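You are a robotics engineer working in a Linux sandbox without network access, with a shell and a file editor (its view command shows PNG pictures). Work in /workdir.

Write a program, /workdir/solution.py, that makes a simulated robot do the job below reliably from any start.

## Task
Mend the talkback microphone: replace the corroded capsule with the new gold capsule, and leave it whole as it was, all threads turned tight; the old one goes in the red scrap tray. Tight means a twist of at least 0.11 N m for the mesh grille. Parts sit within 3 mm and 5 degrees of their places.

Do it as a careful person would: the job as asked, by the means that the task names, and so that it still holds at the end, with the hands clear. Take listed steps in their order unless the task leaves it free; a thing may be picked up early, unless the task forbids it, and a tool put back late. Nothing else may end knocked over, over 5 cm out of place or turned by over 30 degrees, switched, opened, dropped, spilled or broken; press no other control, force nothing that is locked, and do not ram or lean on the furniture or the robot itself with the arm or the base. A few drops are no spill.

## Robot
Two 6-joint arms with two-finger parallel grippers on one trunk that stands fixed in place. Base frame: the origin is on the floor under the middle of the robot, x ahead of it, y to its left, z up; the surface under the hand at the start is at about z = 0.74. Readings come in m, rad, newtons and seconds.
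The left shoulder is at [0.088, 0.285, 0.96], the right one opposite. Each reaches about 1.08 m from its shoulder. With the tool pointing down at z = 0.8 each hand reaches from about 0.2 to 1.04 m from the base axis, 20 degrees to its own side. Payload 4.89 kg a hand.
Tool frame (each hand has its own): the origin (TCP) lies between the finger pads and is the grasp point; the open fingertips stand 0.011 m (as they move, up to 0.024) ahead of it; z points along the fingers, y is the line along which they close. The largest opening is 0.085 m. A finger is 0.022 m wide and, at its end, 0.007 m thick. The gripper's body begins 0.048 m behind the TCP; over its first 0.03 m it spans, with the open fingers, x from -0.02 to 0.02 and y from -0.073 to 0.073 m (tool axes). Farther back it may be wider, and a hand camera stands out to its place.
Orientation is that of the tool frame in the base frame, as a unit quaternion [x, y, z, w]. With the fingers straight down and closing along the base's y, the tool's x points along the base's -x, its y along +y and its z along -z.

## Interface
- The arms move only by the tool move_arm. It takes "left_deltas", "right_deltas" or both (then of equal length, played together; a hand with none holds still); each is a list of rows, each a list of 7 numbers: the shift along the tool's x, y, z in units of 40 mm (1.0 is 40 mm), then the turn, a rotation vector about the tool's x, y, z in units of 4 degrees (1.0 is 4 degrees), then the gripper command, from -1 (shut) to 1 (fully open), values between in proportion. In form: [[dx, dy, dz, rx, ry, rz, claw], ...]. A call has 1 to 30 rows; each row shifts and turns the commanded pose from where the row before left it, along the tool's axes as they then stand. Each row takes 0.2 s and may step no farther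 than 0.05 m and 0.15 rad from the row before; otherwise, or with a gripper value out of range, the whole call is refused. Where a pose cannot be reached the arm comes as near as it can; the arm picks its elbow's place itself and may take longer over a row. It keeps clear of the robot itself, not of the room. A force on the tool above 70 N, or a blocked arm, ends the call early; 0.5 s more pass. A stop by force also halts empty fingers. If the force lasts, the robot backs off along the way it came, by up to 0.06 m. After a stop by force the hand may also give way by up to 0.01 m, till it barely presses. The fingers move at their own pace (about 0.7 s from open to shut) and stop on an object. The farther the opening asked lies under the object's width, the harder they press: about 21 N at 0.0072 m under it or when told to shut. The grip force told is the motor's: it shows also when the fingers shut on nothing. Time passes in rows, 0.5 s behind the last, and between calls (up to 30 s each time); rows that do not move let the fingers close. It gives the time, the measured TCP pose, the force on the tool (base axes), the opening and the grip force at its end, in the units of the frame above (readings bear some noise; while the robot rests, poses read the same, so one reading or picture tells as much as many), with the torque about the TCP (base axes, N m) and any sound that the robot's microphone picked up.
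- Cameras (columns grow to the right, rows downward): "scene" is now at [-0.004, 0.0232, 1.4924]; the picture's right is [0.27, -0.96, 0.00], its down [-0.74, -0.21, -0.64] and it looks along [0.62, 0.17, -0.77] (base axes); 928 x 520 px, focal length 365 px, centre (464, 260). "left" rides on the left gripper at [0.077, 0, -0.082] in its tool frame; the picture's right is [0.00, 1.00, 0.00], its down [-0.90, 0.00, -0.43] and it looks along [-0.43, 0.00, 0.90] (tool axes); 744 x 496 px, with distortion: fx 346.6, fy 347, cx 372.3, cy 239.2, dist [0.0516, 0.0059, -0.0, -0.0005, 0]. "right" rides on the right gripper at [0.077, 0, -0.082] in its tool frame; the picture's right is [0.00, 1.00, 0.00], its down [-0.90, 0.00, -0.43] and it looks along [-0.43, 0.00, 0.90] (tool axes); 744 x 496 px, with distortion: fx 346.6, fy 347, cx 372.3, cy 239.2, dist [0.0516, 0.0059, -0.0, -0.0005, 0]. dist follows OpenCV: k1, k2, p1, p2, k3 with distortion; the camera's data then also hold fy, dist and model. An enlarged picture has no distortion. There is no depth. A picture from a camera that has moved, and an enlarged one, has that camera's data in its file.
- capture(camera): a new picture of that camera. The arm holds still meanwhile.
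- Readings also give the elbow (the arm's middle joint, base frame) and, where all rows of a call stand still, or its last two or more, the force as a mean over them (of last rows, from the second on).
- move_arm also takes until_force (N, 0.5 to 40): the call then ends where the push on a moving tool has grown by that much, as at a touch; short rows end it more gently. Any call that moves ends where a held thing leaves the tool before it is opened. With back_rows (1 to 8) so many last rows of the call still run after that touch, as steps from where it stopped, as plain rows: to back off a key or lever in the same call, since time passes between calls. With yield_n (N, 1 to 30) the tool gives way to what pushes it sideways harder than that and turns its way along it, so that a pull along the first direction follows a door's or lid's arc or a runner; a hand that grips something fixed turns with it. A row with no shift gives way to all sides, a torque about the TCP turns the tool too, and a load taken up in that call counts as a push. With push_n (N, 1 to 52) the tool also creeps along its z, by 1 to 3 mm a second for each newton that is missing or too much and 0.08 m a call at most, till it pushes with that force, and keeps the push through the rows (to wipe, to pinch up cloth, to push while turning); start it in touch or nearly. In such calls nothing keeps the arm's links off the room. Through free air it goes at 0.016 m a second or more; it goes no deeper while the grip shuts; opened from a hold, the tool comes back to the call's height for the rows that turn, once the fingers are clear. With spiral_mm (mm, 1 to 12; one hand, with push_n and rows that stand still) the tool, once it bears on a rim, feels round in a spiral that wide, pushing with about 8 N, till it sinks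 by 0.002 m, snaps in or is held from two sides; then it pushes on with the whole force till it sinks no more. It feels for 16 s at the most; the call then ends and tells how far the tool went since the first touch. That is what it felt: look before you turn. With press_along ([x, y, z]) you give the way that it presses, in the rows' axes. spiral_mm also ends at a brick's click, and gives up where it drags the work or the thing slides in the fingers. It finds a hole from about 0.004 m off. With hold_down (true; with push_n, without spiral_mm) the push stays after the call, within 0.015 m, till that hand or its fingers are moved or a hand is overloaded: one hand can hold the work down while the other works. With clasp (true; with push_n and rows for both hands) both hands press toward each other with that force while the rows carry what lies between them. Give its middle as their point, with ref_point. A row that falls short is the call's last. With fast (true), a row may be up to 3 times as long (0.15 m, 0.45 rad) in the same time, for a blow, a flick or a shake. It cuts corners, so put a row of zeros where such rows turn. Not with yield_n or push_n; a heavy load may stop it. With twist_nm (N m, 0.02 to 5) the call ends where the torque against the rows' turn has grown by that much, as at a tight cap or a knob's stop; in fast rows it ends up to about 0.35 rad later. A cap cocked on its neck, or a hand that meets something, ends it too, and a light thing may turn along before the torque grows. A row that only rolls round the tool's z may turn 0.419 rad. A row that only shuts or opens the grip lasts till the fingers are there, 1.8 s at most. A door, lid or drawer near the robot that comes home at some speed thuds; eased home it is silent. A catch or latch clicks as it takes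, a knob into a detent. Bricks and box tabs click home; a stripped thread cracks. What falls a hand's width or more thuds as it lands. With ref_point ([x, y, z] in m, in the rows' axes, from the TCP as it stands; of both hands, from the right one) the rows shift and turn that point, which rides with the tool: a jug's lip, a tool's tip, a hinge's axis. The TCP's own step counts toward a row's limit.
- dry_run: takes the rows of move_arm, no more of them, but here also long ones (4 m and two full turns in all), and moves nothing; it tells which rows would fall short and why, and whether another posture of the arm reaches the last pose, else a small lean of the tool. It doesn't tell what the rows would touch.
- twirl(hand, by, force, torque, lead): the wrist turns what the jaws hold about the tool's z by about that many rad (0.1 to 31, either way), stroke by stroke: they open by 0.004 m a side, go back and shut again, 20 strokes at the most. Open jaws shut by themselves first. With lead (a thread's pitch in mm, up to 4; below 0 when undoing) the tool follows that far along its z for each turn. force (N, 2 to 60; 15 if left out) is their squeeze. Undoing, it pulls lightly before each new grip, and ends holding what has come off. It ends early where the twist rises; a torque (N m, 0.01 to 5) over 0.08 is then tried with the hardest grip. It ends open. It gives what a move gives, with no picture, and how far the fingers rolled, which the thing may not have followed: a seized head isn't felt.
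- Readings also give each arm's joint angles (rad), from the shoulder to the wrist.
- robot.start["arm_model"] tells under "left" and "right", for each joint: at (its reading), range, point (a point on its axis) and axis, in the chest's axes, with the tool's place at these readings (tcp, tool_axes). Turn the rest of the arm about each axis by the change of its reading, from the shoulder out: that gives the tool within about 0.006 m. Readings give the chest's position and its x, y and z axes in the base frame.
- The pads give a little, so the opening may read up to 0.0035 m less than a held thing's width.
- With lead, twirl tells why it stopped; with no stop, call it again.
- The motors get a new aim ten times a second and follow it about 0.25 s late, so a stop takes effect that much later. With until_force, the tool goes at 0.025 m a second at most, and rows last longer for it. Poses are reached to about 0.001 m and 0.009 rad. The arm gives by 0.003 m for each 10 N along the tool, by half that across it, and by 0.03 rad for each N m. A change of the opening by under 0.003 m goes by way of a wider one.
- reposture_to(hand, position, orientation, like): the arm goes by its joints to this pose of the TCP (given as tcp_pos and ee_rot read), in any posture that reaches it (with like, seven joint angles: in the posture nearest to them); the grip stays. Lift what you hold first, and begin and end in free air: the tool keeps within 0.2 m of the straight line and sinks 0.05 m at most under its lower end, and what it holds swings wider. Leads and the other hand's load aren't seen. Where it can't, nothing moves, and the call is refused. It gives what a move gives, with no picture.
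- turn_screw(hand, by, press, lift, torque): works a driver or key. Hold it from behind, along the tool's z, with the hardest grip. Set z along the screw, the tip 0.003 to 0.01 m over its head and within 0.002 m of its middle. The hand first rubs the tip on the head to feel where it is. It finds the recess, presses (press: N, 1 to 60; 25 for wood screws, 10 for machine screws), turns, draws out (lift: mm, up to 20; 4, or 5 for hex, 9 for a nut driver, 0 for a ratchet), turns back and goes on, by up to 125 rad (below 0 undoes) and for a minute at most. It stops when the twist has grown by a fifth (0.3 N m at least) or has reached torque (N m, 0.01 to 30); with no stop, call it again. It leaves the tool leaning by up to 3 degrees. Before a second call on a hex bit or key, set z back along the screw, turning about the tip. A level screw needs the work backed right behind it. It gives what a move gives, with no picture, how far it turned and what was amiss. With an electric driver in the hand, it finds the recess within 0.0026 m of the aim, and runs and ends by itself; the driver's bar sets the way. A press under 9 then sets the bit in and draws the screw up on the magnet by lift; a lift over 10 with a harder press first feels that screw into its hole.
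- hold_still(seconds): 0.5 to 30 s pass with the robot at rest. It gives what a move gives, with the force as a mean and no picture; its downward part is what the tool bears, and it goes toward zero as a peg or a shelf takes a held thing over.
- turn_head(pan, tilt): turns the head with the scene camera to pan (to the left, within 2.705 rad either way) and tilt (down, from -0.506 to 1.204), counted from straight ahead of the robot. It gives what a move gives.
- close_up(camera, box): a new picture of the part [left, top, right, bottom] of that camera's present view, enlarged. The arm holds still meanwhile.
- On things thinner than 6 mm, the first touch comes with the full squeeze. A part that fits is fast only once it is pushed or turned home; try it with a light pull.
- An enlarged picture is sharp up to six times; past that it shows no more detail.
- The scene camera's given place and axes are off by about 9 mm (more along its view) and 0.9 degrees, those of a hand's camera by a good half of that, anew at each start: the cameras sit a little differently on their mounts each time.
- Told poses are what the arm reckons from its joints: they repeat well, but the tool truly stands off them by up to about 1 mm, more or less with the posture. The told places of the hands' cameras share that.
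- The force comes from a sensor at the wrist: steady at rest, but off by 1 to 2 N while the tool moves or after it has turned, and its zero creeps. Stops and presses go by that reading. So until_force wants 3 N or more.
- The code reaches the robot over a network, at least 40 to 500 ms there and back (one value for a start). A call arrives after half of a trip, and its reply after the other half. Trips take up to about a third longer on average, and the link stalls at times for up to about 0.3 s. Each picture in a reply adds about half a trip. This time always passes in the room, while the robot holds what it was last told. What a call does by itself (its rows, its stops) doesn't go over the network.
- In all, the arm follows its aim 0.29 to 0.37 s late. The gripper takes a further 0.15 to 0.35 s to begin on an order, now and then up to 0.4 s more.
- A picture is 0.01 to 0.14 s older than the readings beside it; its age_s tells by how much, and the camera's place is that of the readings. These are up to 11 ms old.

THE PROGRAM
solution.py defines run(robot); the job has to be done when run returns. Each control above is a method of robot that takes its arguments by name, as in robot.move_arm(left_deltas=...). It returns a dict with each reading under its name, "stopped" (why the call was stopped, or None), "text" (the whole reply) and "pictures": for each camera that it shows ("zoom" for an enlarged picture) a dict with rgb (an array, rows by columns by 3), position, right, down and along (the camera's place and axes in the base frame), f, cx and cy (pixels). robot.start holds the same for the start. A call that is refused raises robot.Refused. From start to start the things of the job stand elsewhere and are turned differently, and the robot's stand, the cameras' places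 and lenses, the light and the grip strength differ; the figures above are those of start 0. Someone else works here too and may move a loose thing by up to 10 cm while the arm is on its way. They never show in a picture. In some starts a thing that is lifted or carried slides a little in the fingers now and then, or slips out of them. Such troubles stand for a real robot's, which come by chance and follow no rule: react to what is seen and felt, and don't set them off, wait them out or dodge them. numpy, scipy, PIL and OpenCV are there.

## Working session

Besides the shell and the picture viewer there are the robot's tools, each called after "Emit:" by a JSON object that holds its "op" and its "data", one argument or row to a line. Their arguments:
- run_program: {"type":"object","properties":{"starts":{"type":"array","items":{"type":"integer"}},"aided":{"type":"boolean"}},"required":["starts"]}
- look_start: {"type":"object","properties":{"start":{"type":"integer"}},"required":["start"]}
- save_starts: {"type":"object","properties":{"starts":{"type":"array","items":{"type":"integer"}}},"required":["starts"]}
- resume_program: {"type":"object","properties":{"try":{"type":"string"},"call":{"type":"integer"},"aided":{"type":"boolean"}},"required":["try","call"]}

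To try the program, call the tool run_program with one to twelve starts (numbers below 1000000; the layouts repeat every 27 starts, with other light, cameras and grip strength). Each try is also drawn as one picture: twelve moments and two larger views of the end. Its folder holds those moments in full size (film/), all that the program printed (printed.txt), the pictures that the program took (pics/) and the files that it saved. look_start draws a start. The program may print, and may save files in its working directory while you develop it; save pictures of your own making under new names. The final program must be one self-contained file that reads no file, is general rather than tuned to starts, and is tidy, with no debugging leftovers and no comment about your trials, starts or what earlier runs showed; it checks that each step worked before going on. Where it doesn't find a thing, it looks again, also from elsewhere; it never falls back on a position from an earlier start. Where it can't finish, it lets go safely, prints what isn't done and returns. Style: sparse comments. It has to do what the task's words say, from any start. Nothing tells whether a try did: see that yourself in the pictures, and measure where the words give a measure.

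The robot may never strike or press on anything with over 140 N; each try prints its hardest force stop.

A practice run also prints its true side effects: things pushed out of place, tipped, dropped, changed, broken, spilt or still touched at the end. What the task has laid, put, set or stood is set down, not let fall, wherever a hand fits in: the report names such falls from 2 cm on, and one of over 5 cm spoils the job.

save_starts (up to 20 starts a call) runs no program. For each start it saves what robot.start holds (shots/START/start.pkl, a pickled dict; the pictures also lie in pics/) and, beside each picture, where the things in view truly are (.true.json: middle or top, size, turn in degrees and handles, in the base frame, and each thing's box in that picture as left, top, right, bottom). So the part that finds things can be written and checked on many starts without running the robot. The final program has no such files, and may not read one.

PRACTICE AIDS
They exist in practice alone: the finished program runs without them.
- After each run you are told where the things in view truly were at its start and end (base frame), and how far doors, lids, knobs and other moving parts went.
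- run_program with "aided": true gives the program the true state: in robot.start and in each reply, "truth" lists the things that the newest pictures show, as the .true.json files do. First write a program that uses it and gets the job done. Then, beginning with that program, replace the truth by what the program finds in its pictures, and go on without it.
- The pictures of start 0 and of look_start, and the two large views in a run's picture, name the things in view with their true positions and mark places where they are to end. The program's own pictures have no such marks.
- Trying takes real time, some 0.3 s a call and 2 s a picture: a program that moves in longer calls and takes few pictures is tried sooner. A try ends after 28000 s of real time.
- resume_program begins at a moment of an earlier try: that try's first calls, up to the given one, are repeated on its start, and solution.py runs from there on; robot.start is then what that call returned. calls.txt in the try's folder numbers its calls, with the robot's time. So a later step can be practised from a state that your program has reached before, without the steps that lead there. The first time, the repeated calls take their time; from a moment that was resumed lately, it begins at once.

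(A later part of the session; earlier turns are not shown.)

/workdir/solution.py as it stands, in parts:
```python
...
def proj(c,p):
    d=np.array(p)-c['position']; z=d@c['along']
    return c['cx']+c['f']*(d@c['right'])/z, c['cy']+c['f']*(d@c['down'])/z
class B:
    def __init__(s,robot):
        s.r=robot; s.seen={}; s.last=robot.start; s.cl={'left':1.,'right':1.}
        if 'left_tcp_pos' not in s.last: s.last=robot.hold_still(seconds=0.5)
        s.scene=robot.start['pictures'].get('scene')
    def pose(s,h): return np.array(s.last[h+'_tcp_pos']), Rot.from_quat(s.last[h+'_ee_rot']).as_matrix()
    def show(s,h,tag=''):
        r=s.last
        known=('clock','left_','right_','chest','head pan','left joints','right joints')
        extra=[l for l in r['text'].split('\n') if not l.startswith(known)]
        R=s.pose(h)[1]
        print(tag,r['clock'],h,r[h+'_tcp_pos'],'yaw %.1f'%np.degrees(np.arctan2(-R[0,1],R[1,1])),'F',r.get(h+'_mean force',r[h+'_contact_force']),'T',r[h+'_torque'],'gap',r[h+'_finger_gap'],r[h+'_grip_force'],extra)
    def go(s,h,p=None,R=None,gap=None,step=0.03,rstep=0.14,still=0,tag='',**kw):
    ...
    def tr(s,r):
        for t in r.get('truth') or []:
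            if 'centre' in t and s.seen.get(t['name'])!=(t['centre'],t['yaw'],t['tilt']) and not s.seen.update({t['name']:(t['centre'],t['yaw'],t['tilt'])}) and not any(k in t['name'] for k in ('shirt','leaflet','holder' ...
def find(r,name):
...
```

```bash
cd /workdir; cat > dev/a_head.py <<'E'
"""Replaces the capsule of the talkback microphone.

The microphone is a stack: a capsule that snaps into the neck, a foam liner
over it and a mesh grille that screws onto the neck.
"""
import cv2
import numpy as np
from scipy import ndimage
from scipy.optimize import least_squares
from scipy.spatial.transform import Rotation

TABLE = 0.74
UP = np.array([0.0, 0.0, 1.0])
WIDEST = 0.085


class Trouble(Exception):
    """A step did not work out."""


def unit(v):
    return np.asarray(v, float) / np.linalg.norm(v)


def turn(vector):
    return Rotation.from_rotvec(vector).as_matrix()


def heading(angle):
    return np.array([np.cos(angle), np.sin(angle), 0.0])


def angle_between(a, b):
    return np.arccos(np.clip(a @ b, -1, 1))


def apart(a, b):
    return np.hypot(a[0] - b[0], a[1] - b[1])


def at_height(point, z):
    return np.array([point[0], point[1], z])


E
cat > dev/b_arm.py <<'E'
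class Arm:
    """One arm: its kinematics, the pose it was last told, and its moves."""

    def __init__(self, robot, side):
        self.robot, self.side = robot, side
        self.reply = robot.start
        self.told = self.pose()
        self.opening = WIDEST
        model = robot.start["arm_model"][side]
        chest = np.array(robot.start["chest position"])
        joints, tcp = model["point"] + chest, model["tcp"] + chest
        across, along = np.array(model["axis"][1]), np.array(model["tool_axes"][2])
        self.base = joints[0]
        self.upper = np.linalg.norm(np.cross(joints[3] - joints[1], across))
        self.fore = np.linalg.norm(np.cross(joints[4] - joints[3], across))
        self.hand = (tcp - joints[5]) @ along
        wrist = tcp - self.hand * along
        self.link = np.linalg.norm(wrist - joints[5])
        self.offset = (wrist - self.base) @ across

    def read(self, name):
        return np.array(self.reply[f"{self.side}_{name}"])

    def pose(self):
        return self.read("tcp_pos"), Rotation.from_quat(self.read("ee_rot")).as_matrix()

    def wrist(self, pos, along):
        """The wrist's middle, the axis of its last joint but one, and the arm's plane."""
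        middle = pos - self.hand * along
        x, y, _ = middle - self.base
        swing = np.arctan2(y, x) - np.arcsin(np.clip(self.offset / np.hypot(x, y), -1, 1))
        across = heading(swing + np.pi / 2)
        return middle, unit(np.cross(along, across)), across

    def slack(self, pos, along):
        """How far the arm is from being stretched straight."""
        middle, axis, across = self.wrist(pos, along)
        span = np.cross(middle - self.link * axis - self.base, across)
        return self.upper + self.fore - np.linalg.norm(span)

    def axes(self, pos, along=-UP, roll=0.0):
        x = turn(along * roll) @ -self.wrist(pos, along)[1]
        return np.column_stack([x, np.cross(along, x), along])

    def roll(self, pos, axes):
        zero = self.axes(pos, axes[:, 2])
        return np.arctan2(axes[:, 0] @ zero[:, 1], axes[:, 0] @ zero[:, 0])

    def call(self, name, **arguments):
        self.reply = getattr(self.robot, name)(**arguments)
        return self.reply

    def send(self, steps, **how):
        claw = 2 * np.clip(self.opening / WIDEST, 0, 1) - 1
        rows = [[float(v) for v in (*step, claw)] for step in steps]
        return self.call("move_arm", **{f"{self.side}_deltas": rows}, **how)

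    def move(self, pos, axes=None, speed=0.2, **how):
        """Goes straight to a pose. Tells whether it got there without a stop."""
        start, first = self.told
        axes = first if axes is None else axes
        rolls = self.roll(start, first), self.roll(pos, axes)
        swing = abs(rolls[1] - rolls[0]) + 1.5 * angle_between(first[:, 2], axes[:, 2])
        length = np.linalg.norm(pos - start)
        count = int(1.5 * max(length / (0.2 * speed), (swing + 2 * length) / 0.14)) + 1
        poses = [self.told]
        for t in np.arange(1, count + 1) / count:
            t = t * t * (3 - 2 * t)
            p = start + t * (pos - start)
            along = unit(first[:, 2] + t * (axes[:, 2] - first[:, 2]))
            poses.append((p, self.axes(p, along, rolls[0] + t * (rolls[1] - rolls[0]))))
        steps = [(*(a.T @ (q - p) / 0.04), *(Rotation.from_matrix(a.T @ b).as_rotvec(True) / 4))
                 for (p, a), (q, b) in zip(poses, poses[1:])]
        for i in range(0, count, 30):
            if self.send(steps[i:i + 30], **how)["stopped"]:
                self.told = self.pose()
                return False
            self.told = poses[min(i + 30, count)]
        return True

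    def grip(self, opening):
        self.opening = opening
        self.send([np.zeros(6)])
        return self.read("finger_gap")

    def feel_in(self, force, spiral):
        """Pushes what is held straight down, feeling round for its seat."""
        way = [float(v) for v in self.told[1].T @ -UP]
        self.send([np.zeros(6)] * 5, push_n=force, spiral_mm=spiral, press_along=way)
        self.told = self.pose()

    def twirl(self, **how):
        self.call("twirl", hand=self.side, **how)
        self.told = self.pose()
        self.opening = 0.0 if self.read("grip_force") > 3 else float(self.read("finger_gap"))


E
cat > dev/logger.py <<'E'
import pickle as _pk
np.set_printoptions(precision=4, suppress=True, linewidth=220)
class Logged:
    def __init__(s, robot, verbose=True):
        s._r=robot; s.start=robot.start; s.Refused=robot.Refused; s.log=[]; s.truth={}; s.tag=''; s.n=0; s.f=open('trace.txt','w'); s.read=robot.start
        s._note('start',{},robot.start)
    def say(s,*a):
        print(*a,file=s.f,flush=True)
    def _note(s,name,kw,r):
        known=('clock','left_','right_','chest','head pan','left joints','right joints','taken')
        if 'clock' in r: s.read=r
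        h=kw.get('hand') or ('left' if 'left_deltas' in kw else 'right' if 'right_deltas' in kw else None)
        opts={k:(np.round(v,3).tolist() if not isinstance(v,str) else v) for k,v in kw.items() if 'deltas' not in k and k!='hand'}
        extra=[l.replace('the commanded pose now lies on the row\'s line, as far along as the tool got','').replace('the commanded pose is now the measured one','').replace('the force on the tool changed by as much as was asked','touch') for l in r['text'].split('\n') if not l.startswith(known) and 'of its own' not in l]
        if h and 'clock' in r:
            s.say(s.n,s.tag,name,r['clock'],h,r[h+'_tcp_pos'],'q6',r[h+'_joint angles'][6],'F',r.get(h+'_mean force',r[h+'_contact_force']),'Tz',r[h+'_torque'][2],'gap',r[h+'_finger_gap'],r[h+'_grip_force'],opts or '',extra or '')
        else: s.say(s.n,s.tag,name,opts,extra or '')
        for t in r.get('truth') or []:
            if 'centre' in t and 'shirt' not in t['name']:
                o=s.truth.get(t['name'])
                if o is None or any(o[k]!=t[k] for k in ('centre','tilt')): s.say('      T',t['name'],t['centre'],t['yaw'],t['tilt'],t['foot_top_z'])
                s.truth[t['name']]=t
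        if r.get('pictures'):
            e=dict(n=s.n,tag=s.tag,name=name,kw=kw,truth=dict(s.truth),fresh=[t['name'] for t in r.get('truth') or []],read={k:v for k,v in s.read.items() if k not in('pictures','truth')},pictures={})
            for k,p in r['pictures'].items():
                q=dict(p); q['rgb']=cv2.imencode('.png',p['rgb'],[cv2.IMWRITE_PNG_COMPRESSION,1])[1]; e['pictures'][k]=q
            s.log.append(e)
    def __getattr__(s,name):
        def f(**kw):
            s.n+=1
            r=getattr(s._r,name)(**kw); s._note(name,kw,r); return r
        return f
    def save(s):
        _pk.dump(s.log,open('log.pkl','wb'))
E
cat > dev/collect.py <<'E'
def proj(c,p):
    d=np.array(p)-c['position']; z=d@c['along']
    return c['cx']+c['f']*(d@c['right'])/z, c['cy']+c['f']*(d@c['down'])/z
def run(robot):
    L=Logged(robot)
    try: job(L)
    except Trouble as e:
        print('TROUBLE',e, L.tag, L.n); L.tag='trouble'; L.hold_still(seconds=3); L.capture(camera='scene'); L.capture(camera='left'); L.capture(camera='right')
    finally: L.save()
def job(L):
    arms={s:Arm(L,s) for s in ('left','right')}
    def rest(a):
        p=a.base+[0.45,0,0.2]; a.move(at_height(a.told[0],max(1.05,a.told[0][2])) ) if a.slack(at_height(a.told[0],1.05),a.told[1][:,2])>0.01 else 0; a.move(p,a.axes(p))
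    for a in arms.values(): rest(a)
    L.tag='scene'; sc=L.capture(camera='scene')['pictures']['scene']
    L.close_up(camera='scene',box=[464-200,260-112,464+200,260+112])
    T=lambda n:np.array(L.truth[n]['centre'])
    m=T('talkback microphone')
    A=min(arms.values(),key=lambda a:apart(a.base,m))
    def zoom(a,p,w):
        P,R=a.told
        c=dict(position=P+R@[.077,0,-.082],right=R@[0,1,0],down=R@[-.903,0,-.43],along=R@[-.43,0,.903],f=347,cx=372,cy=240)
        u,v=proj(c,p); w=w*347/((p-c['position'])@c['along'])
        L.close_up(camera=a.side,box=[int(u-w*1.5),int(v-w),int(u+w*1.5),int(v+w)])
    def travel(a,p,R,z=0.90,speed=0.2):
        z=max(z,p[2])
        if a.told[0][2]<z-0.002: a.move(at_height(a.told[0],z),speed=speed)
        a.move(at_height(p,z),R,speed=speed)
        if p[2]<z-0.001: a.move(p,speed=speed)
        L.say('   err',(a.pose()[0]-p)*1000,Rotation.from_matrix(R.T@a.pose()[1]).as_rotvec(True))
    def leaned(a,p,lean):
        R=a.axes(p); return R@turn([0,-lean,0])
    def need(a,ps):
        for lean in np.radians([0,10,20,30]):
            if all(a.slack(p,leaned(a,p,lean)[:,2])>0.015 for p in ps): return lean
        return 9
    L.tag='calib'
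    for z,roll in ((0.95,0),(0.92,1.5),(0.92,-1.5),(0.88,0)):
        p=at_height(T('talkback microphone'),z); travel(A,p,A.axes(p,roll=roll),z=z); L.capture(camera=A.side)
    m=T('talkback microphone')
    # parking
    hsv=cv2.cvtColor(cv2.blur(sc['rgb'],(3,3)).astype(np.float32)/255,cv2.COLOR_RGB2HSV)
    u,v=map(int,proj(sc,m)); v0=np.median(hsv[v-40:v+40,u-40:u+40,2])
    w=((hsv[...,0]>20)&(hsv[...,0]<60)&(hsv[...,1]>0.27)&(hsv[...,1]<0.6)&(hsv[...,2]>0.65*v0)).astype(np.uint8)
    g=np.stack(np.meshgrid(np.arange(-.4,.4,.005)+m[0],np.arange(-.4,.4,.005)+m[1],[0.74],indexing='ij'),-1)[:,:,0]
    U,V=proj(sc,g); free=ndimage.distance_transform_edt(cv2.remap(w,U.astype(np.float32),V.astype(np.float32),0))*.005
    spots=[]
    for i in range(2):
        cost=np.linalg.norm(g-m,axis=-1)+10*np.maximum(0.07-free,0)+0.3*np.linalg.norm(g-A.base,axis=-1)
        spots.append(g[np.unravel_index(cost.argmin(),cost.shape)]); free=np.minimum(free,np.linalg.norm(g-spots[-1],axis=-1)-0.02)
    H={'mesh grille':(0.043,0.0605,0.046),'foam liner':(0.032,0.034,0.032),'gold capsule':(0.024,0.034,0.036),'corroded capsule':(0.024,0.034,0.036)}
    def held(a,n):
        if abs(a.read('finger_gap')-H[n][0])>0.004: raise Trouble('lost '+n)
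    def inhand(a,n):
        L.tag='held '+n; zoom(a,a.told[0]+a.told[1]@[0,0,0.012],0.032 if n!='mesh grille' else 0.045)
        d=(T(n)-a.pose()[0]); print('  ',n,'in hand',(a.pose()[1].T@d*1000).round(1),L.truth[n]['tilt'])
        return d
    def pick(a,n,lean=0):
        d,h,g=H[n]; a.opening=0.085
        for i in range(3):
            c=T(n); foot=L.truth[n]['foot_top_z'][0]; p=at_height(c,foot+g+0.011*np.sin(lean)); R=leaned(a,p,lean); p=p-0.01*UP-0.01*R[:,2]
            travel(a,at_height(p,foot+h+0.035),R)
            L.tag='look '+n; L.capture(camera=a.side)
            if apart(c,T(n))<0.002: break
            print('MOVED',n,c,T(n),L.n)
        a.opening=d+0.025
        a.move(p,speed=0.08)
        if apart(c,T(n))>0.002: print('MOVED late',n,c,T(n),L.n); return pick(a,n,lean)
        a.grip(0); held(a,n)
    def put(a,n,spot,lean=0,z0=0.74):
        d,h,g=H[n]; p=at_height(spot,z0+g+0.012)
        travel(a,p,leaned(a,p,lean),z=a.told[0][2],speed=0.15); held(a,n); inhand(a,n)
        a.move(p-0.025*UP,speed=0.02,until_force=4); held(a,n)
        a.grip(d+0.02); a.move(a.told[0]+0.05*UP); L.tag='after '+n; L.capture(camera=a.side)
    def mount(a,n,z,force,lean=0):
        d,h,g=H[n]
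        a.move(a.told[0]+0.03*UP,speed=0.08); held(a,n); inhand(a,n)
        p=at_height(T('talkback microphone'),z+g+0.015)
        travel(a,p,leaned(a,p,lean),z=p[2],speed=0.15); held(a,n); o=inhand(a,n)
        a.move(at_height(T('talkback microphone'),z+h/2+0.004)-o,speed=0.05); held(a,n)
        a.feel_in(force,4)
        a.grip(d+0.02)
    n='mesh grille'; pick(A,n)
    A.twirl(by=-30,force=25,lead=-1); held(A,n)
    A.move(at_height(A.told[0],0.90),speed=0.05); held(A,n); inhand(A,n); put(A,n,spots[0])
    p=at_height(m,0.9); travel(A,p,A.axes(p)); L.tag='mic'; L.capture(camera=A.side)
    n='foam liner'; pick(A,n); A.move(at_height(A.told[0],0.88),speed=0.05); held(A,n); inhand(A,n); put(A,n,spots[1])
    travel(A,p,A.axes(p)); L.tag='mic'; L.capture(camera=A.side)
    tr=[t for t in L.read['truth']+L.start['truth'] if 'tray' in t['name']][0]; tr=np.array(tr.get('top') or tr['centre'])
    lean=min(0.5,need(A,[at_height(tr,0.86)]))
    n='corroded capsule'; pick(A,n,lean); A.move(at_height(A.told[0],0.86),speed=0.03); held(A,n); inhand(A,n)
    p=at_height(tr,0.86); travel(A,p,leaned(A,p,lean),z=0.86); L.tag='tray'; r=L.capture(camera=A.side)
    t2=[t for t in r['truth'] if 'tray' in t['name']][0]; t2=np.array(t2.get('top') or t2['centre'])
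    if apart(tr,t2)>0.003: print('MOVED tray',tr,t2)
    put(A,n,t2,lean,0.744)
    n='gold capsule'; ps=[at_height(T(n),0.9),at_height(m,0.9)]
    B=min(arms.values(),key=lambda a:need(a,ps)-0.4*(a is A)); lean=need(B,ps)
    print('hands',A.side,B.side,np.degrees(lean))
    if B is not A: rest(A)
    pick(B,n,lean); mount(B,n,0.808,14,lean)
    B.move(B.told[0]+0.05*UP); L.tag='after '+n; L.capture(camera=B.side)
    if B is not A: rest(B)
    n='foam liner'; pick(A,n); mount(A,n,0.834,6); A.move(A.told[0]+0.05*UP); L.tag='after '+n; L.capture(camera=A.side)
    n='mesh grille'; pick(A,n); mount(A,n,0.842,6)
    p=at_height(T('talkback microphone'),0.846); A.move(p,A.axes(p))
    A.twirl(by=30,force=25,lead=1,torque=0.17)
    A.move(A.told[0]+0.06*UP); L.tag='after '+n; L.capture(camera=A.side)
E
cat dev/a_head.py dev/b_arm.py dev/logger.py dev/collect.py > solution.py
```

```text
(no output)
```

Emit:
{"op": "run_program", "data": {
  "starts": [1,2,3],
  "aided": true
}}

```text
start 1: the program ran to its end; ended at 110 s after 26 calls; force stops 0; side effects: none; picture: runs/010_start1/film.png
truly, at the start (base frame, m): talkback microphone middle [0.714, 0.061, 0.774], turned -153.0 degrees; gold capsule middle [0.915, -0.073, 0.757], turned 16.0 degrees; mesh grille middle [0.714, 0.061, 0.828], turned -153.0 degrees; red scrap tray top [0.749, -0.167, 0.744], turned -122.0 degrees; capsule holder middle [0.633, -0.103, 0.748], turned -135.0 degrees; red scrap tray middle [0.749, -0.167, 0.752], turned -122.0 degrees; microphone leaflet middle [0.929, -0.356, 0.873], turned -134.0 degrees
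truly, at the end (base frame, m): talkback microphone middle [0.714, 0.061, 0.774], turned -153.0 degrees; gold capsule middle [0.915, -0.073, 0.757], turned 16.0 degrees; mesh grille middle [0.714, 0.061, 0.831], turned -3.0 degrees; red scrap tray top [0.749, -0.167, 0.744], turned -122.0 degrees; capsule holder middle [0.633, -0.103, 0.748], turned -135.0 degrees; red scrap tray middle [0.749, -0.167, 0.752], turned -122.0 degrees; folded teal t-shirt middle [1.015, 0.063, 0.771], turned -134.0 degrees; folded teal t-shirt middle [1.016, 0.066, 0.75], turned -136.0 degrees
TROUBLE lost mesh grille look mesh grille 22

start 2: the program ran to its end; ended at 122 s after 26 calls; force stops 0; side effects: none; picture: runs/010_start2/film.png
truly, at the start (base frame, m): talkback microphone middle [0.78, 0.122, 0.774], turned -73.0 degrees; gold capsule middle [0.914, -0.108, 0.757], turned -86.0 degrees; mesh grille middle [0.78, 0.122, 0.828], turned -73.0 degrees; red scrap tray top [0.969, 0.102, 0.744], turned -149.0 degrees
truly, at the end (base frame, m): talkback microphone middle [0.78, 0.122, 0.774], turned -73.0 degrees; gold capsule middle [0.914, -0.108, 0.757], turned -86.0 degrees; mesh grille middle [0.78, 0.122, 0.831], turned 77.0 degrees; red scrap tray top [0.969, 0.102, 0.744], turned -149.0 degrees; capsule holder middle [0.87, -0.025, 0.748], turned -90.0 degrees; red scrap tray middle [0.969, 0.102, 0.752], turned -149.0 degrees; folded teal t-shirt middle [1.023, 0.362, 0.771], turned -89.0 degrees; folded teal t-shirt middle [1.021, 0.365, 0.75], turned -91.0 degrees
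TROUBLE lost mesh grille look mesh grille 22

start 3: the program ran to its end; ended at 122 s after 26 calls; force stops 0; side effects: none; picture: runs/010_start3/film.png
truly, at the start (base frame, m): talkback microphone middle [0.713, 0.161, 0.774], turned -100.0 degrees; gold capsule middle [0.644, -0.082, 0.757], turned -66.0 degrees; mesh grille middle [0.713, 0.161, 0.828], turned -100.0 degrees; red scrap tray top [0.883, 0.053, 0.744], turned -120.0 degrees; capsule holder middle [0.598, 0.074, 0.748], turned -135.0 degrees; microphone leaflet middle [0.947, -0.147, 0.873], turned -135.0 degrees; red scrap tray middle [0.883, 0.053, 0.752], turned -120.0 degrees; folded teal t-shirt middle [0.979, 0.24, 0.771], turned -134.0 degrees
truly, at the end (base frame, m): talkback microphone middle [0.713, 0.161, 0.774], turned -100.0 degrees; gold capsule middle [0.644, -0.082, 0.757], turned -66.0 degrees; mesh grille middle [0.713, 0.161, 0.831], turned 48.0 degrees; red scrap tray top [0.883, 0.053, 0.744], turned -120.0 degrees; capsule holder middle [0.598, 0.074, 0.748], turned -135.0 degrees; red scrap tray middle [0.883, 0.053, 0.752], turned -120.0 degrees; folded teal t-shirt middle [0.979, 0.24, 0.771], turned -134.0 degrees; folded teal t-shirt middle [0.98, 0.243, 0.75], turned -136.0 degrees; microphone leaflet middle [0.947, -0.147, 0.873], turned -135.0 degrees
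TROUBLE lost mesh grille look mesh grille 22
```

```bash
cd /workdir; ls runs/010_start1; cut -c1-260 runs/010_start1/trace.txt | tail -28
```

```text
calls.txt
film
film.png
log.pkl
pics
printed.txt
solution.py
trace.txt
5 scene capture {'camera': 'scene'} 
6 scene close_up {'camera': 'scene', 'box': [264, 148, 664, 372]} 
7 calib move_arm 12.3 left [0.7141, 0.0606, 0.9497] q6 0.002 F [0.1, -0.5, 0.0] Tz 0.01 gap 0.0853 0.0  
   err [ 0.1 -0.4 -0.3] [ 0.1131 -0.0183 -0.1095]
8 calib capture {'camera': 'left'} 
9 calib move_arm 16.6 left [0.7141, 0.0607, 0.9202] q6 -1.497 F [-1.7, -1.5, 1.8] Tz 0.02 gap 0.0853 0.1  
   err [ 0.1 -0.3  0.2] [-0.0203 -0.1608 -0.136 ]
10 calib capture {'camera': 'left'} 
11 calib move_arm 23.4 left [0.7142, 0.0603, 0.9207] q6 1.431 F [1.2, 1.3, -1.4] Tz 0.01 gap 0.0853 0.1  
12 calib move_arm 24.8 left [0.7142, 0.0614, 0.9208] q6 1.497 F [1.4, 1.5, -1.2] Tz 0.0 gap 0.0853 0.1  
   err [0.2 0.4 0.8] [-0.1268 -0.2226  0.1195]
13 calib capture {'camera': 'left'} 
14 calib move_arm 29.0 left [0.7139, 0.061, 0.8806] q6 0.005 F [-0.1, -0.1, 0.1] Tz 0.01 gap 0.0853 0.0  
   err [-0.1  0.   0.6] [-0.2263  0.0367 -0.2226]
15 calib capture {'camera': 'left'} 
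16 calib move_arm 30.2 left [0.7138, 0.0613, 0.9004] q6 0.005 F [-0.8, -0.7, -0.8] Tz -0.02 gap 0.0853 0.0  
17 calib move_arm 31.1 left [0.7138, 0.0613, 0.9003] q6 0.005 F [-0.51, -0.49, -0.3] Tz 0.0 gap 0.0853 0.1  
18 calib move_arm 32.0 left [0.7139, 0.0608, 0.8941] q6 0.005 F [0.0, 0.0, 0.1] Tz -0.01 gap 0.0853 0.0  
   err [-0.1 -0.2  0.6] [-0.2261  0.0367 -0.3539]
19 look mesh grille capture {'camera': 'left'} 
20 look mesh grille move_arm 33.8 left [0.7137, 0.0609, 0.8442] q6 -0.003 F [-0.2, -0.5, 0.2] Tz -0.01 gap 0.0684 0.1  
21 look mesh grille move_arm 35.9 left [0.7138, 0.0611, 0.8444] q6 -0.003 F [-0.11, -0.03, 0.53] Tz 0.02 gap 0.0443 22.7  
22 look mesh grille twirl 106.4 left [0.7143, 0.061, 0.8488] q6 2.616 F [2.26, 1.78, -2.53] Tz -0.01 gap 0.0662 0.0 {'by': -30, 'force': 25, 'lead': -1} ['fingers rolled: -15.184', 'strokes: 6']
      T mesh grille [0.714, 0.061, 0.831] -3.0 0 [0.801, 0.861]
23 trouble hold_still {'seconds': 3} 
24 trouble capture {'camera': 'scene'} 
25 trouble capture {'camera': 'left'} 
26 trouble capture {'camera': 'right'} 
```

```bash
cd /workdir; python3 - <<'E'
s=open('dev/collect.py').read()
s=s.replace("A.twirl(by=-30,force=25,lead=-1); held(A,n)","""for i in range(4):
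        A.twirl(by=-30,force=25,lead=-1)
        if A.reply['stopped']: break
    held(A,n)""")
s=s.replace("A.twirl(by=30,force=25,lead=1,torque=0.17)","""for i in range(4):
        A.twirl(by=30,force=25,lead=1,torque=0.17)
        if A.reply['stopped']: break""")
s=s.replace("print('  ',n,'in hand',(a.pose()[1].T@d*1000).round(1),L.truth[n]['tilt'])","L.say('  INHAND',n,(a.pose()[1].T@d*1000).round(1),L.truth[n]['tilt'])")
open('dev/collect.py','w').write(s)
E
cat dev/a_head.py dev/b_arm.py dev/logger.py dev/collect.py > solution.py
```

```text
(no output)
```

Emit:
{"op": "run_program", "data": {
  "starts": [1,2,3,4,5,11],
  "aided": true
}}

```text
start 1: the program ran to its end; ended at 403 s after 123 calls; force stops 0; side effects: none; picture: runs/011_start1/film.png
truly, at the start (base frame, m): talkback microphone middle [0.714, 0.061, 0.774], turned -153.0 degrees; gold capsule middle [0.915, -0.073, 0.757], turned 16.0 degrees; mesh grille middle [0.714, 0.061, 0.828], turned -153.0 degrees; red scrap tray top [0.749, -0.167, 0.744], turned -122.0 degrees; capsule holder middle [0.633, -0.103, 0.748], turned -135.0 degrees; red scrap tray middle [0.749, -0.167, 0.752], turned -122.0 degrees; microphone leaflet middle [0.929, -0.356, 0.873], turned -134.0 degrees
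truly, at the end (base frame, m): talkback microphone middle [0.714, 0.061, 0.774], turned -147.0 degrees; foam liner middle [0.714, 0.061, 0.825], turned -146.0 degrees; mesh grille middle [0.714, 0.061, 0.828], turned -171.0 degrees; corroded capsule middle [0.75, -0.168, 0.761], turned -161.0 degrees; red scrap tray top [0.749, -0.167, 0.744], turned -122.0 degrees; capsule holder middle [0.633, -0.103, 0.748], turned -135.0 degrees; red scrap tray middle [0.749, -0.167, 0.752], turned -122.0 degrees; folded teal t-shirt middle [1.015, 0.063, 0.771], turned -134.0 degrees; folded teal t-shirt middle [1.016, 0.066, 0.75], turned -136.0 degrees
hands left left 29.999999999999996
MOVED mesh grille [0.608 0.075 0.77 ] [0.554 0.048 0.77 ] 104

start 2: the program ran to its end; ended at 435 s after 124 calls; force stops 0; side effects: none; picture: runs/011_start2/film.png
truly, at the start (base frame, m): talkback microphone middle [0.78, 0.122, 0.774], turned -73.0 degrees; gold capsule middle [0.914, -0.108, 0.757], turned -86.0 degrees; mesh grille middle [0.78, 0.122, 0.828], turned -73.0 degrees; red scrap tray top [0.969, 0.102, 0.744], turned -149.0 degrees
truly, at the end (base frame, m): talkback microphone middle [0.78, 0.123, 0.774], turned -73.0 degrees; foam liner middle [0.781, 0.123, 0.825], turned -69.0 degrees; mesh grille middle [0.78, 0.123, 0.828], turned -69.0 degrees; corroded capsule middle [0.972, 0.102, 0.761], turned -71.0 degrees; red scrap tray top [0.97, 0.102, 0.744], turned -149.0 degrees; capsule holder middle [0.87, -0.025, 0.748], turned -90.0 degrees; red scrap tray middle [0.97, 0.102, 0.752], turned -149.0 degrees; folded teal t-shirt middle [1.023, 0.362, 0.771], turned -89.0 degrees; folded teal t-shirt middle [1.021, 0.365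, 0.75], turned -91.0 degrees
hands left left 29.999999999999996
MOVED foam liner [0.67  0.087 0.757] [0.624 0.112 0.757] 89

start 3: the program ran to its end; ended at 432 s after 124 calls; force stops 0; side effects: none; picture: runs/011_start3/film.png
truly, at the start (base frame, m): talkback microphone middle [0.713, 0.161, 0.774], turned -100.0 degrees; gold capsule middle [0.644, -0.082, 0.757], turned -66.0 degrees; mesh grille middle [0.713, 0.161, 0.828], turned -100.0 degrees; red scrap tray top [0.883, 0.053, 0.744], turned -120.0 degrees; capsule holder middle [0.598, 0.074, 0.748], turned -135.0 degrees; microphone leaflet middle [0.947, -0.147, 0.873], turned -135.0 degrees; red scrap tray middle [0.883, 0.053, 0.752], turned -120.0 degrees; folded teal t-shirt middle [0.979, 0.24, 0.771], turned -134.0 degrees
truly, at the end (base frame, m): talkback microphone middle [0.713, 0.161, 0.774], turned -100.0 degrees; foam liner middle [0.713, 0.161, 0.825], turned -107.0 degrees; mesh grille middle [0.713, 0.161, 0.828], turned -99.0 degrees; corroded capsule middle [0.884, 0.053, 0.761], turned -105.0 degrees; red scrap tray top [0.883, 0.053, 0.744], turned -120.0 degrees; capsule holder middle [0.598, 0.074, 0.748], turned -135.0 degrees; red scrap tray middle [0.883, 0.053, 0.752], turned -120.0 degrees; folded teal t-shirt middle [0.979, 0.24, 0.771], turned -134.0 degrees; folded teal t-shirt middle [0.98, 0.243, 0.75], turned -136.0 degrees; microphone leaflet middle [0.947, -0.147, 0.873], turned -135.0 degrees
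hands left left 0.0
MOVED foam liner [0.658 0.281 0.757] [0.696 0.319 0.757] 89

start 4: the program ran to its end; ended at 365 s after 120 calls; force stops 0; side effects: none; picture: runs/011_start4/film.png
truly, at the start (base frame, m): talkback microphone middle [0.673, 0.173, 0.774], turned -138.0 degrees; gold capsule middle [0.58, -0.097, 0.757], turned -107.0 degrees; mesh grille middle [0.673, 0.173, 0.828], turned -138.0 degrees; red scrap tray top [0.797, 0.042, 0.744], turned -132.0 degrees; microphone leaflet middle [0.867, -0.147, 0.873], turned -137.0 degrees; capsule holder middle [0.562, 0.11, 0.748], turned -135.0 degrees; red scrap tray middle [0.797, 0.042, 0.752], turned -132.0 degrees
truly, at the end (base frame, m): talkback microphone middle [0.673, 0.173, 0.774], turned -138.0 degrees; foam liner middle [0.673, 0.173, 0.825], turned -137.0 degrees; mesh grille middle [0.673, 0.173, 0.828], turned -129.0 degrees; corroded capsule middle [0.797, 0.042, 0.761], turned -145.0 degrees; red scrap tray top [0.797, 0.042, 0.744], turned -132.0 degrees; capsule holder middle [0.562, 0.11, 0.748], turned -135.0 degrees; red scrap tray middle [0.797, 0.042, 0.752], turned -132.0 degrees; folded teal t-shirt middle [0.944, 0.275, 0.771], turned -134.0 degrees; folded teal t-shirt middle [0.945, 0.279, 0.75], turned -136.0 degrees; microphone leaflet middle [0.867, -0.147, 0.873], turned -137.0 degrees
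hands left left 0.0

start 5: the program ran to its end; ended at 361 s after 120 calls; force stops 0; side effects: none; picture: runs/011_start5/film.png
truly, at the start (base frame, m): talkback microphone middle [0.697, 0.161, 0.774], turned -160.0 degrees; gold capsule middle [0.709, -0.047, 0.757], turned 97.0 degrees; mesh grille middle [0.697, 0.161, 0.828], turned -160.0 degrees; red scrap tray top [0.871, -0.06, 0.744], turned -146.0 degrees; capsule holder middle [0.598, -0.067, 0.748], turned -135.0 degrees; microphone leaflet middle [0.881, -0.316, 0.873], turned -132.0 degrees; red scrap tray middle [0.871, -0.06, 0.752], turned -146.0 degrees
truly, at the end (base frame, m): talkback microphone middle [0.697, 0.161, 0.774], turned -160.0 degrees; foam liner middle [0.696, 0.161, 0.825], turned -159.0 degrees; mesh grille middle [0.697, 0.161, 0.828], turned -157.0 degrees; corroded capsule middle [0.873, -0.06, 0.761], turned -169.0 degrees; red scrap tray top [0.871, -0.06, 0.744], turned -146.0 degrees; capsule holder middle [0.598, -0.067, 0.748], turned -135.0 degrees; folded teal t-shirt middle [0.979, 0.098, 0.771], turned -134.0 degrees; red scrap tray middle [0.871, -0.06, 0.752], turned -146.0 degrees; folded teal t-shirt middle [0.98, 0.102, 0.75], turned -136.0 degrees
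hands left left 0.0

start 11: the program ran to its end; ended at 384 s after 120 calls; force stops 0; side effects: none; picture: runs/011_start11/film.png
truly, at the start (base frame, m): talkback microphone middle [0.692, -0.279, 0.774], turned -169.0 degrees; gold capsule middle [0.435, -0.387, 0.757], turned -109.0 degrees; mesh grille middle [0.692, -0.279, 0.828], turned -169.0 degrees; red scrap tray top [0.621, -0.49, 0.744], turned -162.0 degrees; microphone leaflet middle [0.565, -0.689, 0.873], turned 178.0 degrees; red scrap tray middle [0.621, -0.49, 0.752], turned -162.0 degrees; capsule holder middle [0.525, -0.32, 0.748], turned -180.0 degrees
truly, at the end (base frame, m): talkback microphone middle [0.692, -0.279, 0.774], turned -169.0 degrees; foam liner middle [0.691, -0.279, 0.825], turned -167.0 degrees; gold capsule middle [0.691, -0.279, 0.817], turned -89.0 degrees; mesh grille middle [0.692, -0.279, 0.828], turned -170.0 degrees; corroded capsule middle [0.62, -0.491, 0.761], turned 170.0 degrees; red scrap tray top [0.622, -0.49, 0.744], turned -162.0 degrees; capsule holder middle [0.525, -0.32, 0.748], turned -180.0 degrees; red scrap tray middle [0.622, -0.49, 0.752], turned -162.0 degrees; folded teal t-shirt middle [0.912, -0.473, 0.771], turned -179.0 degrees; folded teal t-shirt middle [0.915, -0.471, 0.75], turned 179.0 degrees; microphone leaflet middle [0.565, -0.689, 0.873], turned 178.0 degrees
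hands right right 0.0
```

```bash
cd /workdir; for s in 1 2 3 4 5 11; do echo == $s; grep INHAND runs/011_start$s/trace.txt | sed 's/  INHAND//; s/ grille\| liner\| capsule//; s/  */ /g' | tr '\n' ';'; echo; grep -E "twirl|spiral" runs/011_start$s/trace.txt | sed "s/q6.*Tz//; s/'stopped in row 5.*//; s/the .* tool went since the first touch//; s/{.*}//; s/ move_arm//; s/left\|right//" | cut -c1-250; done
```

```text
== 1
 mesh [ 0.9 -0.3 20.1] 0; mesh [ 0.8 -0.2 19.9] 1; foam [-0.2 -0.1 14.8] 0; foam [ 0.4 -0.4 13.8] 0; corroded [ 2.7 0.1 20.4] 0; corroded [ 2.3 -0.1 20.6] 0; gold [ 6.6 0. 21.8] 0; gold [ 7.2 -0.1 23.1] 0; foam [ 0.2 -0.2 14. ] 1; foam [ 0.7 -0. 14.2] 1; mesh [ 0.5 -0.5 15.6] 0; mesh [ 0.7 -0.5 15.2] 0;
22 look mesh grille twirl 106.4  [0.7142, 0.061, 0.8485]  0.01 gap 0.0662 0.0  ['fingers rolled: -15.184', 'strokes: 6']
23 look mesh grille twirl 178.9  [0.7141, 0.0612, 0.8558]  0.0 gap 0.0443 22.4  ['fingers rolled: -10.769', 'strokes: 6', 'stopped: it has come off its thread and is still held']
81 held gold capsule 250.3  [0.7092, 0.0631, 0.8407]  -0.01 gap 0.0238 22.5  [': [-0.0003, 0.0001, -0.0008]', 'heard: snap', 
97 held foam liner 274.1  [0.7154, 0.0601, 0.8392]  0.0 gap 0.0317 23.0  [': [0.0006, -0.0004, -0.0002]', 'heard: pop', 
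117 held mesh grille 306.1  [0.7148, 0.061, 0.8466]  -0.01 gap 0.0439 22.6  [': [-0.0002, 0.0, -0.0004]', 
120 held mesh grille twirl 378.1  [0.7139, 0.062, 0.8435]  0.0 gap 0.0652 0.0  ['fingers rolled: 18.326', 'strokes: 7']
121 held mesh grille twirl 401.8  [0.7132, 0.062, 0.8444]  0.0 gap 0.0652 0.0  ['fingers rolled: 0.314', 'strokes: 2', 'stopped: the twist at the wrist rose to the torque asked for']
== 2
 mesh [-0. 0.4 17.2] 1; mesh [ 0.4 -0.7 17.6] 1; foam [-0.2 -0.6 14.7] 0; foam [-0.6 -0.1 14.1] 0; corroded [ 4.6 -0.3 21.4] 0; corroded [ 4.6 0.1 20.9] 0; gold [ 8. -0.4 23.6] 1; gold [ 7.2 -0.6 22.6] 1; foam [ 0. -0.7 14.9] 0; foam [ 0.3 -0.8 14.4] 0; mesh [ 0.1 -0.2 15.1] 0; mesh [-0.6 -0.1 14.7] 0;
22 look mesh grille twirl 115.4  [0.7801, 0.1222, 0.8477]  0.18 gap 0.0641 0.2  ['fingers rolled: -15.184', 'strokes: 6']
23 look mesh grille twirl 149.2  [0.7799, 0.1222, 0.8541]  0.2 gap 0.0428 24.7  ['fingers rolled: -6.283', 'strokes: 3', 'stopped: it has come off its thread and is still held']
82 held gold capsule 252.4  [0.7752, 0.1235, 0.8409]  -0.04 gap 0.0236 25.0  [': [-0.0003, -0.0004, -0.0008]', 'heard: snap', 
102 held foam liner 289.5  [0.7808, 0.1221, 0.8398]  0.01 gap 0.0311 24.9  [': [-0.0004, -0.0004, -0.0247]', 'heard: pop', 
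118 held mesh grille 334.8  [0.7804, 0.1237, 0.8464]  0.0 gap 0.0428 25.4  [': [0.0007, 0.0013, -0.0003]']
121 held mesh grille twirl 408.5  [0.7803, 0.1237, 0.8416]  -0.17 gap 0.0641 0.0  ['fingers rolled: 18.326', 'strokes: 7']
122 held mesh grille twirl 432.2  [0.7799, 0.1238, 0.8414]  0.03 gap 0.0644 0.1  ['fingers rolled: 0.332', 'strokes: 2', 'stopped: the twist at the wrist rose to the torque asked for']
== 3
 mesh [-0.8 -0.2 19.6] 1; mesh [-1.1 -0.2 19.3] 1; foam [-0.2 0.1 15. ] 0; foam [ 0.1 0.3 14.7] 0; corroded [ 2.3 -0.2 20.8] 0; corroded [ 2. -0.2 20.8] 0; gold [ 0.4 -0.7 18.6] 0; gold [-0.5 -0.1 18.5] 0; foam [ 0.2 0.4 14.8] 0; foam [ 0.2 0.4 15. ] 0; mesh [ 0.1 0.1 16.1] 0; mesh [-0.1 0.1 16. ] 0;
22 look mesh grille twirl 110.3  [0.7132, 0.1603, 0.8487]  0.03 gap 0.064 0.1  ['fingers rolled: -12.06', 'strokes: 6']
23 look mesh grille twirl 160.2  [0.7139, 0.1605, 0.8557]  0.04 gap 0.0429 42.6  ['fingers rolled: -9.425', 'strokes: 4', 'stopped: it has come off its thread and is still held']
82 held gold capsule 260.5  [0.7132, 0.1607, 0.8357]  -0.02 gap 0.0235 43.6  [': [-0.0003, -0.0002, -0.0008]', 'heard: snap', 
102 held foam liner 298.1  [0.7143, 0.1617, 0.8403]  0.0 gap 0.0317 44.0  [': [0.0009, 0.0009, 0.0]', 'heard: pop', 
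118 held mesh grille 331.4  [0.7131, 0.1607, 0.8473]  0.0 gap 0.0429 43.5  [': [0.0, 0.0, 0.0]', 
121 held mesh grille twirl 405.1  [0.7129, 0.1609, 0.8427]  -0.04 gap 0.064 0.0  ['fingers rolled: 18.326', 'strokes: 7']
122 held mesh grille twirl 429.8  [0.713, 0.1608, 0.8431]  -0.01 gap 0.064 0.0  ['fingers rolled: 0.314', 'strokes: 2', 'stopped: the twist at the wrist rose to the torque asked for']
== 4
 mesh [-0.4 0.1 17.1] 1; mesh [-0.1 -0.7 16.6] 1; foam [ 0.8 -0.4 14.7] 1; foam [ 0.2 -0.3 15.1] 1; corroded [ 0.6 0.3 19.4] 0; corroded [ 0.2 0.1 19. ] 0; gold [-0.1 -0.4 18.5] 1; gold [ 0.2 -0.5 18.5] 1; foam [ 0.6 -0.3 14.9] 0; foam [ 0.9 -0.4 15.1] 0; mesh [ 0.2 -0.2 16. ] 0; mesh [-0.1 -0.8 15.8] 0;
22 look mesh grille twirl 106.0  [0.6731, 0.1734, 0.8471]  0.02 gap 0.0644 0.0  ['fingers rolled: -15.184', 'strokes: 6']
23 look mesh grille twirl 140.1  [0.6723, 0.1737, 0.8533]  0.01 gap 0.0436 43.7  ['fingers rolled: -6.283', 'strokes: 3', 'stopped: it has come off its thread and is still held']
82 held gold capsule 220.1  [0.673, 0.1734, 0.8357]  0.03 gap 0.0241 45.0  [': [0.0002, 0.0004, -0.0008]', 'heard: snap', 
98 held foam liner 242.7  [0.6742, 0.1731, 0.8399]  0.0 gap 0.0316 45.2  [': [0.0, 0.0002, -0.0241]', 'heard: pop', 
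114 held mesh grille 268.8  [0.6723, 0.1736, 0.847]  0.01 gap 0.0432 43.5  [': [-0.0001, 0.0, 0.0]', 
117 held mesh grille twirl 340.2  [0.6723, 0.1739, 0.844]  -0.04 gap 0.064 0.0  ['fingers rolled: 18.326', 'strokes: 7']
118 held mesh grille twirl 363.6  [0.6721, 0.174, 0.8439]  0.01 gap 0.064 0.1  ['fingers rolled: 0.332', 'strokes: 2', 'stopped: the twist at the wrist rose to the torque asked for']
== 5
 mesh [ 0.1 -0.9 18.1] 1; mesh [ 0.3 0.4 17.5] 1; foam [-0.1 0.4 13.3] 0; foam [-0.5 0.5 13.4] 0; corroded [ 2.3 1.2 20.2] 0; corroded [ 1.9 0.9 23.5] 0; gold [-0.9 1.1 19.3] 1; gold [-1.7 0.6 19.1] 1; foam [ 0.7 1.3 14.8] 0; foam [ 0.7 0.9 14.9] 0; mesh [-0.2 0.3 15.1] 0; mesh [-0.6 0.8 16.2] 0;
22 look mesh grille twirl 103.0  [0.697, 0.16, 0.8484]  -0.02 gap 0.0639 0.0  ['fingers rolled: -15.184', 'strokes: 6']
23 look mesh grille twirl 135.7  [0.6969, 0.1603, 0.8544]  -0.04 gap 0.0428 29.0  ['fingers rolled: -6.283', 'strokes: 3', 'stopped: it has come off its thread and is still held']
82 held gold capsule 209.3  [0.6959, 0.1603, 0.8359]  0.01 gap 0.0237 28.1  [': [-0.0001, -0.0006, -0.0008]', 'heard: snap', 
98 held foam liner 232.9  [0.6963, 0.1595, 0.8402]  -0.01 gap 0.0313 28.9  [': [-0.0013, -0.0001, 0.0001]', 'heard: pop', 
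114 held mesh grille 264.7  [0.6965, 0.1602, 0.8471]  0.02 gap 0.0428 29.2  [': [-0.0004, 0.0001, 0.0]', 
117 held mesh grille twirl 336.7  [0.6962, 0.1603, 0.8446]  0.03 gap 0.0639 0.0  ['fingers rolled: 18.326', 'strokes: 7']
118 held mesh grille twirl 359.9  [0.6961, 0.1604, 0.8447]  0.0 gap 0.0639 0.0  ['fingers rolled: 0.332', 'strokes: 2', 'stopped: the twist at the wrist rose to the torque asked for']
== 11
 mesh [ 0.7 0.5 18.3] 1; mesh [ 0.8 -0.5 18.2] 1; foam [-0.5 -0.8 15.3] 0; foam [ 0.7 -1. 14.8] 0; corroded [ 0.2 -1.1 19.4] 0; corroded [ 0.3 -0.9 19.5] 0; gold [ 1.3 -0.2 19.5] 1; gold [ 1.2 -1. 19.2] 0; foam [-0.4 -1.2 14.6] 1; foam [-0.2 -0.8 14. ] 1; mesh [ 0.2 -0.7 15.5] 0; mesh [-0.5 -0.3 15.3] 0;
22 look mesh grille twirl 110.1  [0.6915, -0.278, 0.8487]  0.03 gap 0.0651 0.1  ['fingers rolled: -15.184', 'strokes: 6']
23 look mesh grille twirl 143.9  [0.6911, -0.278, 0.8548]  0.02 gap 0.0444 40.2  ['fingers rolled: -6.283', 'strokes: 3', 'stopped: it has come off its thread and is still held']
82 held gold capsule 229.4  [0.6926, -0.2781, 0.8367]  0.01 gap 0.0241 40.8  [': [-0.0004, 0.0001, -0.0007]', 'heard: snap', 
98 held foam liner 256.8  [0.6906, -0.2789, 0.8394]  0.0 gap 0.0315 40.7  [': [-0.0018, -0.001, 0.0001]', 'heard: pop', 
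114 held mesh grille 285.0  [0.6913, -0.2782, 0.8469]  0.03 gap 0.0437 39.9  [': [0.0, 0.0001, 0.0]', 
117 held mesh grille twirl 358.7  [0.6917, -0.278, 0.8454]  -0.02 gap 0.0651 0.1  ['fingers rolled: 18.326', 'strokes: 7']
118 held mesh grille twirl 382.1  [0.6918, -0.2783, 0.8463]  0.0 gap 0.064 0.1  ['fingers rolled: 0.157', 'strokes: 2', 'stopped: the twist at the wrist rose to the torque asked for']
```

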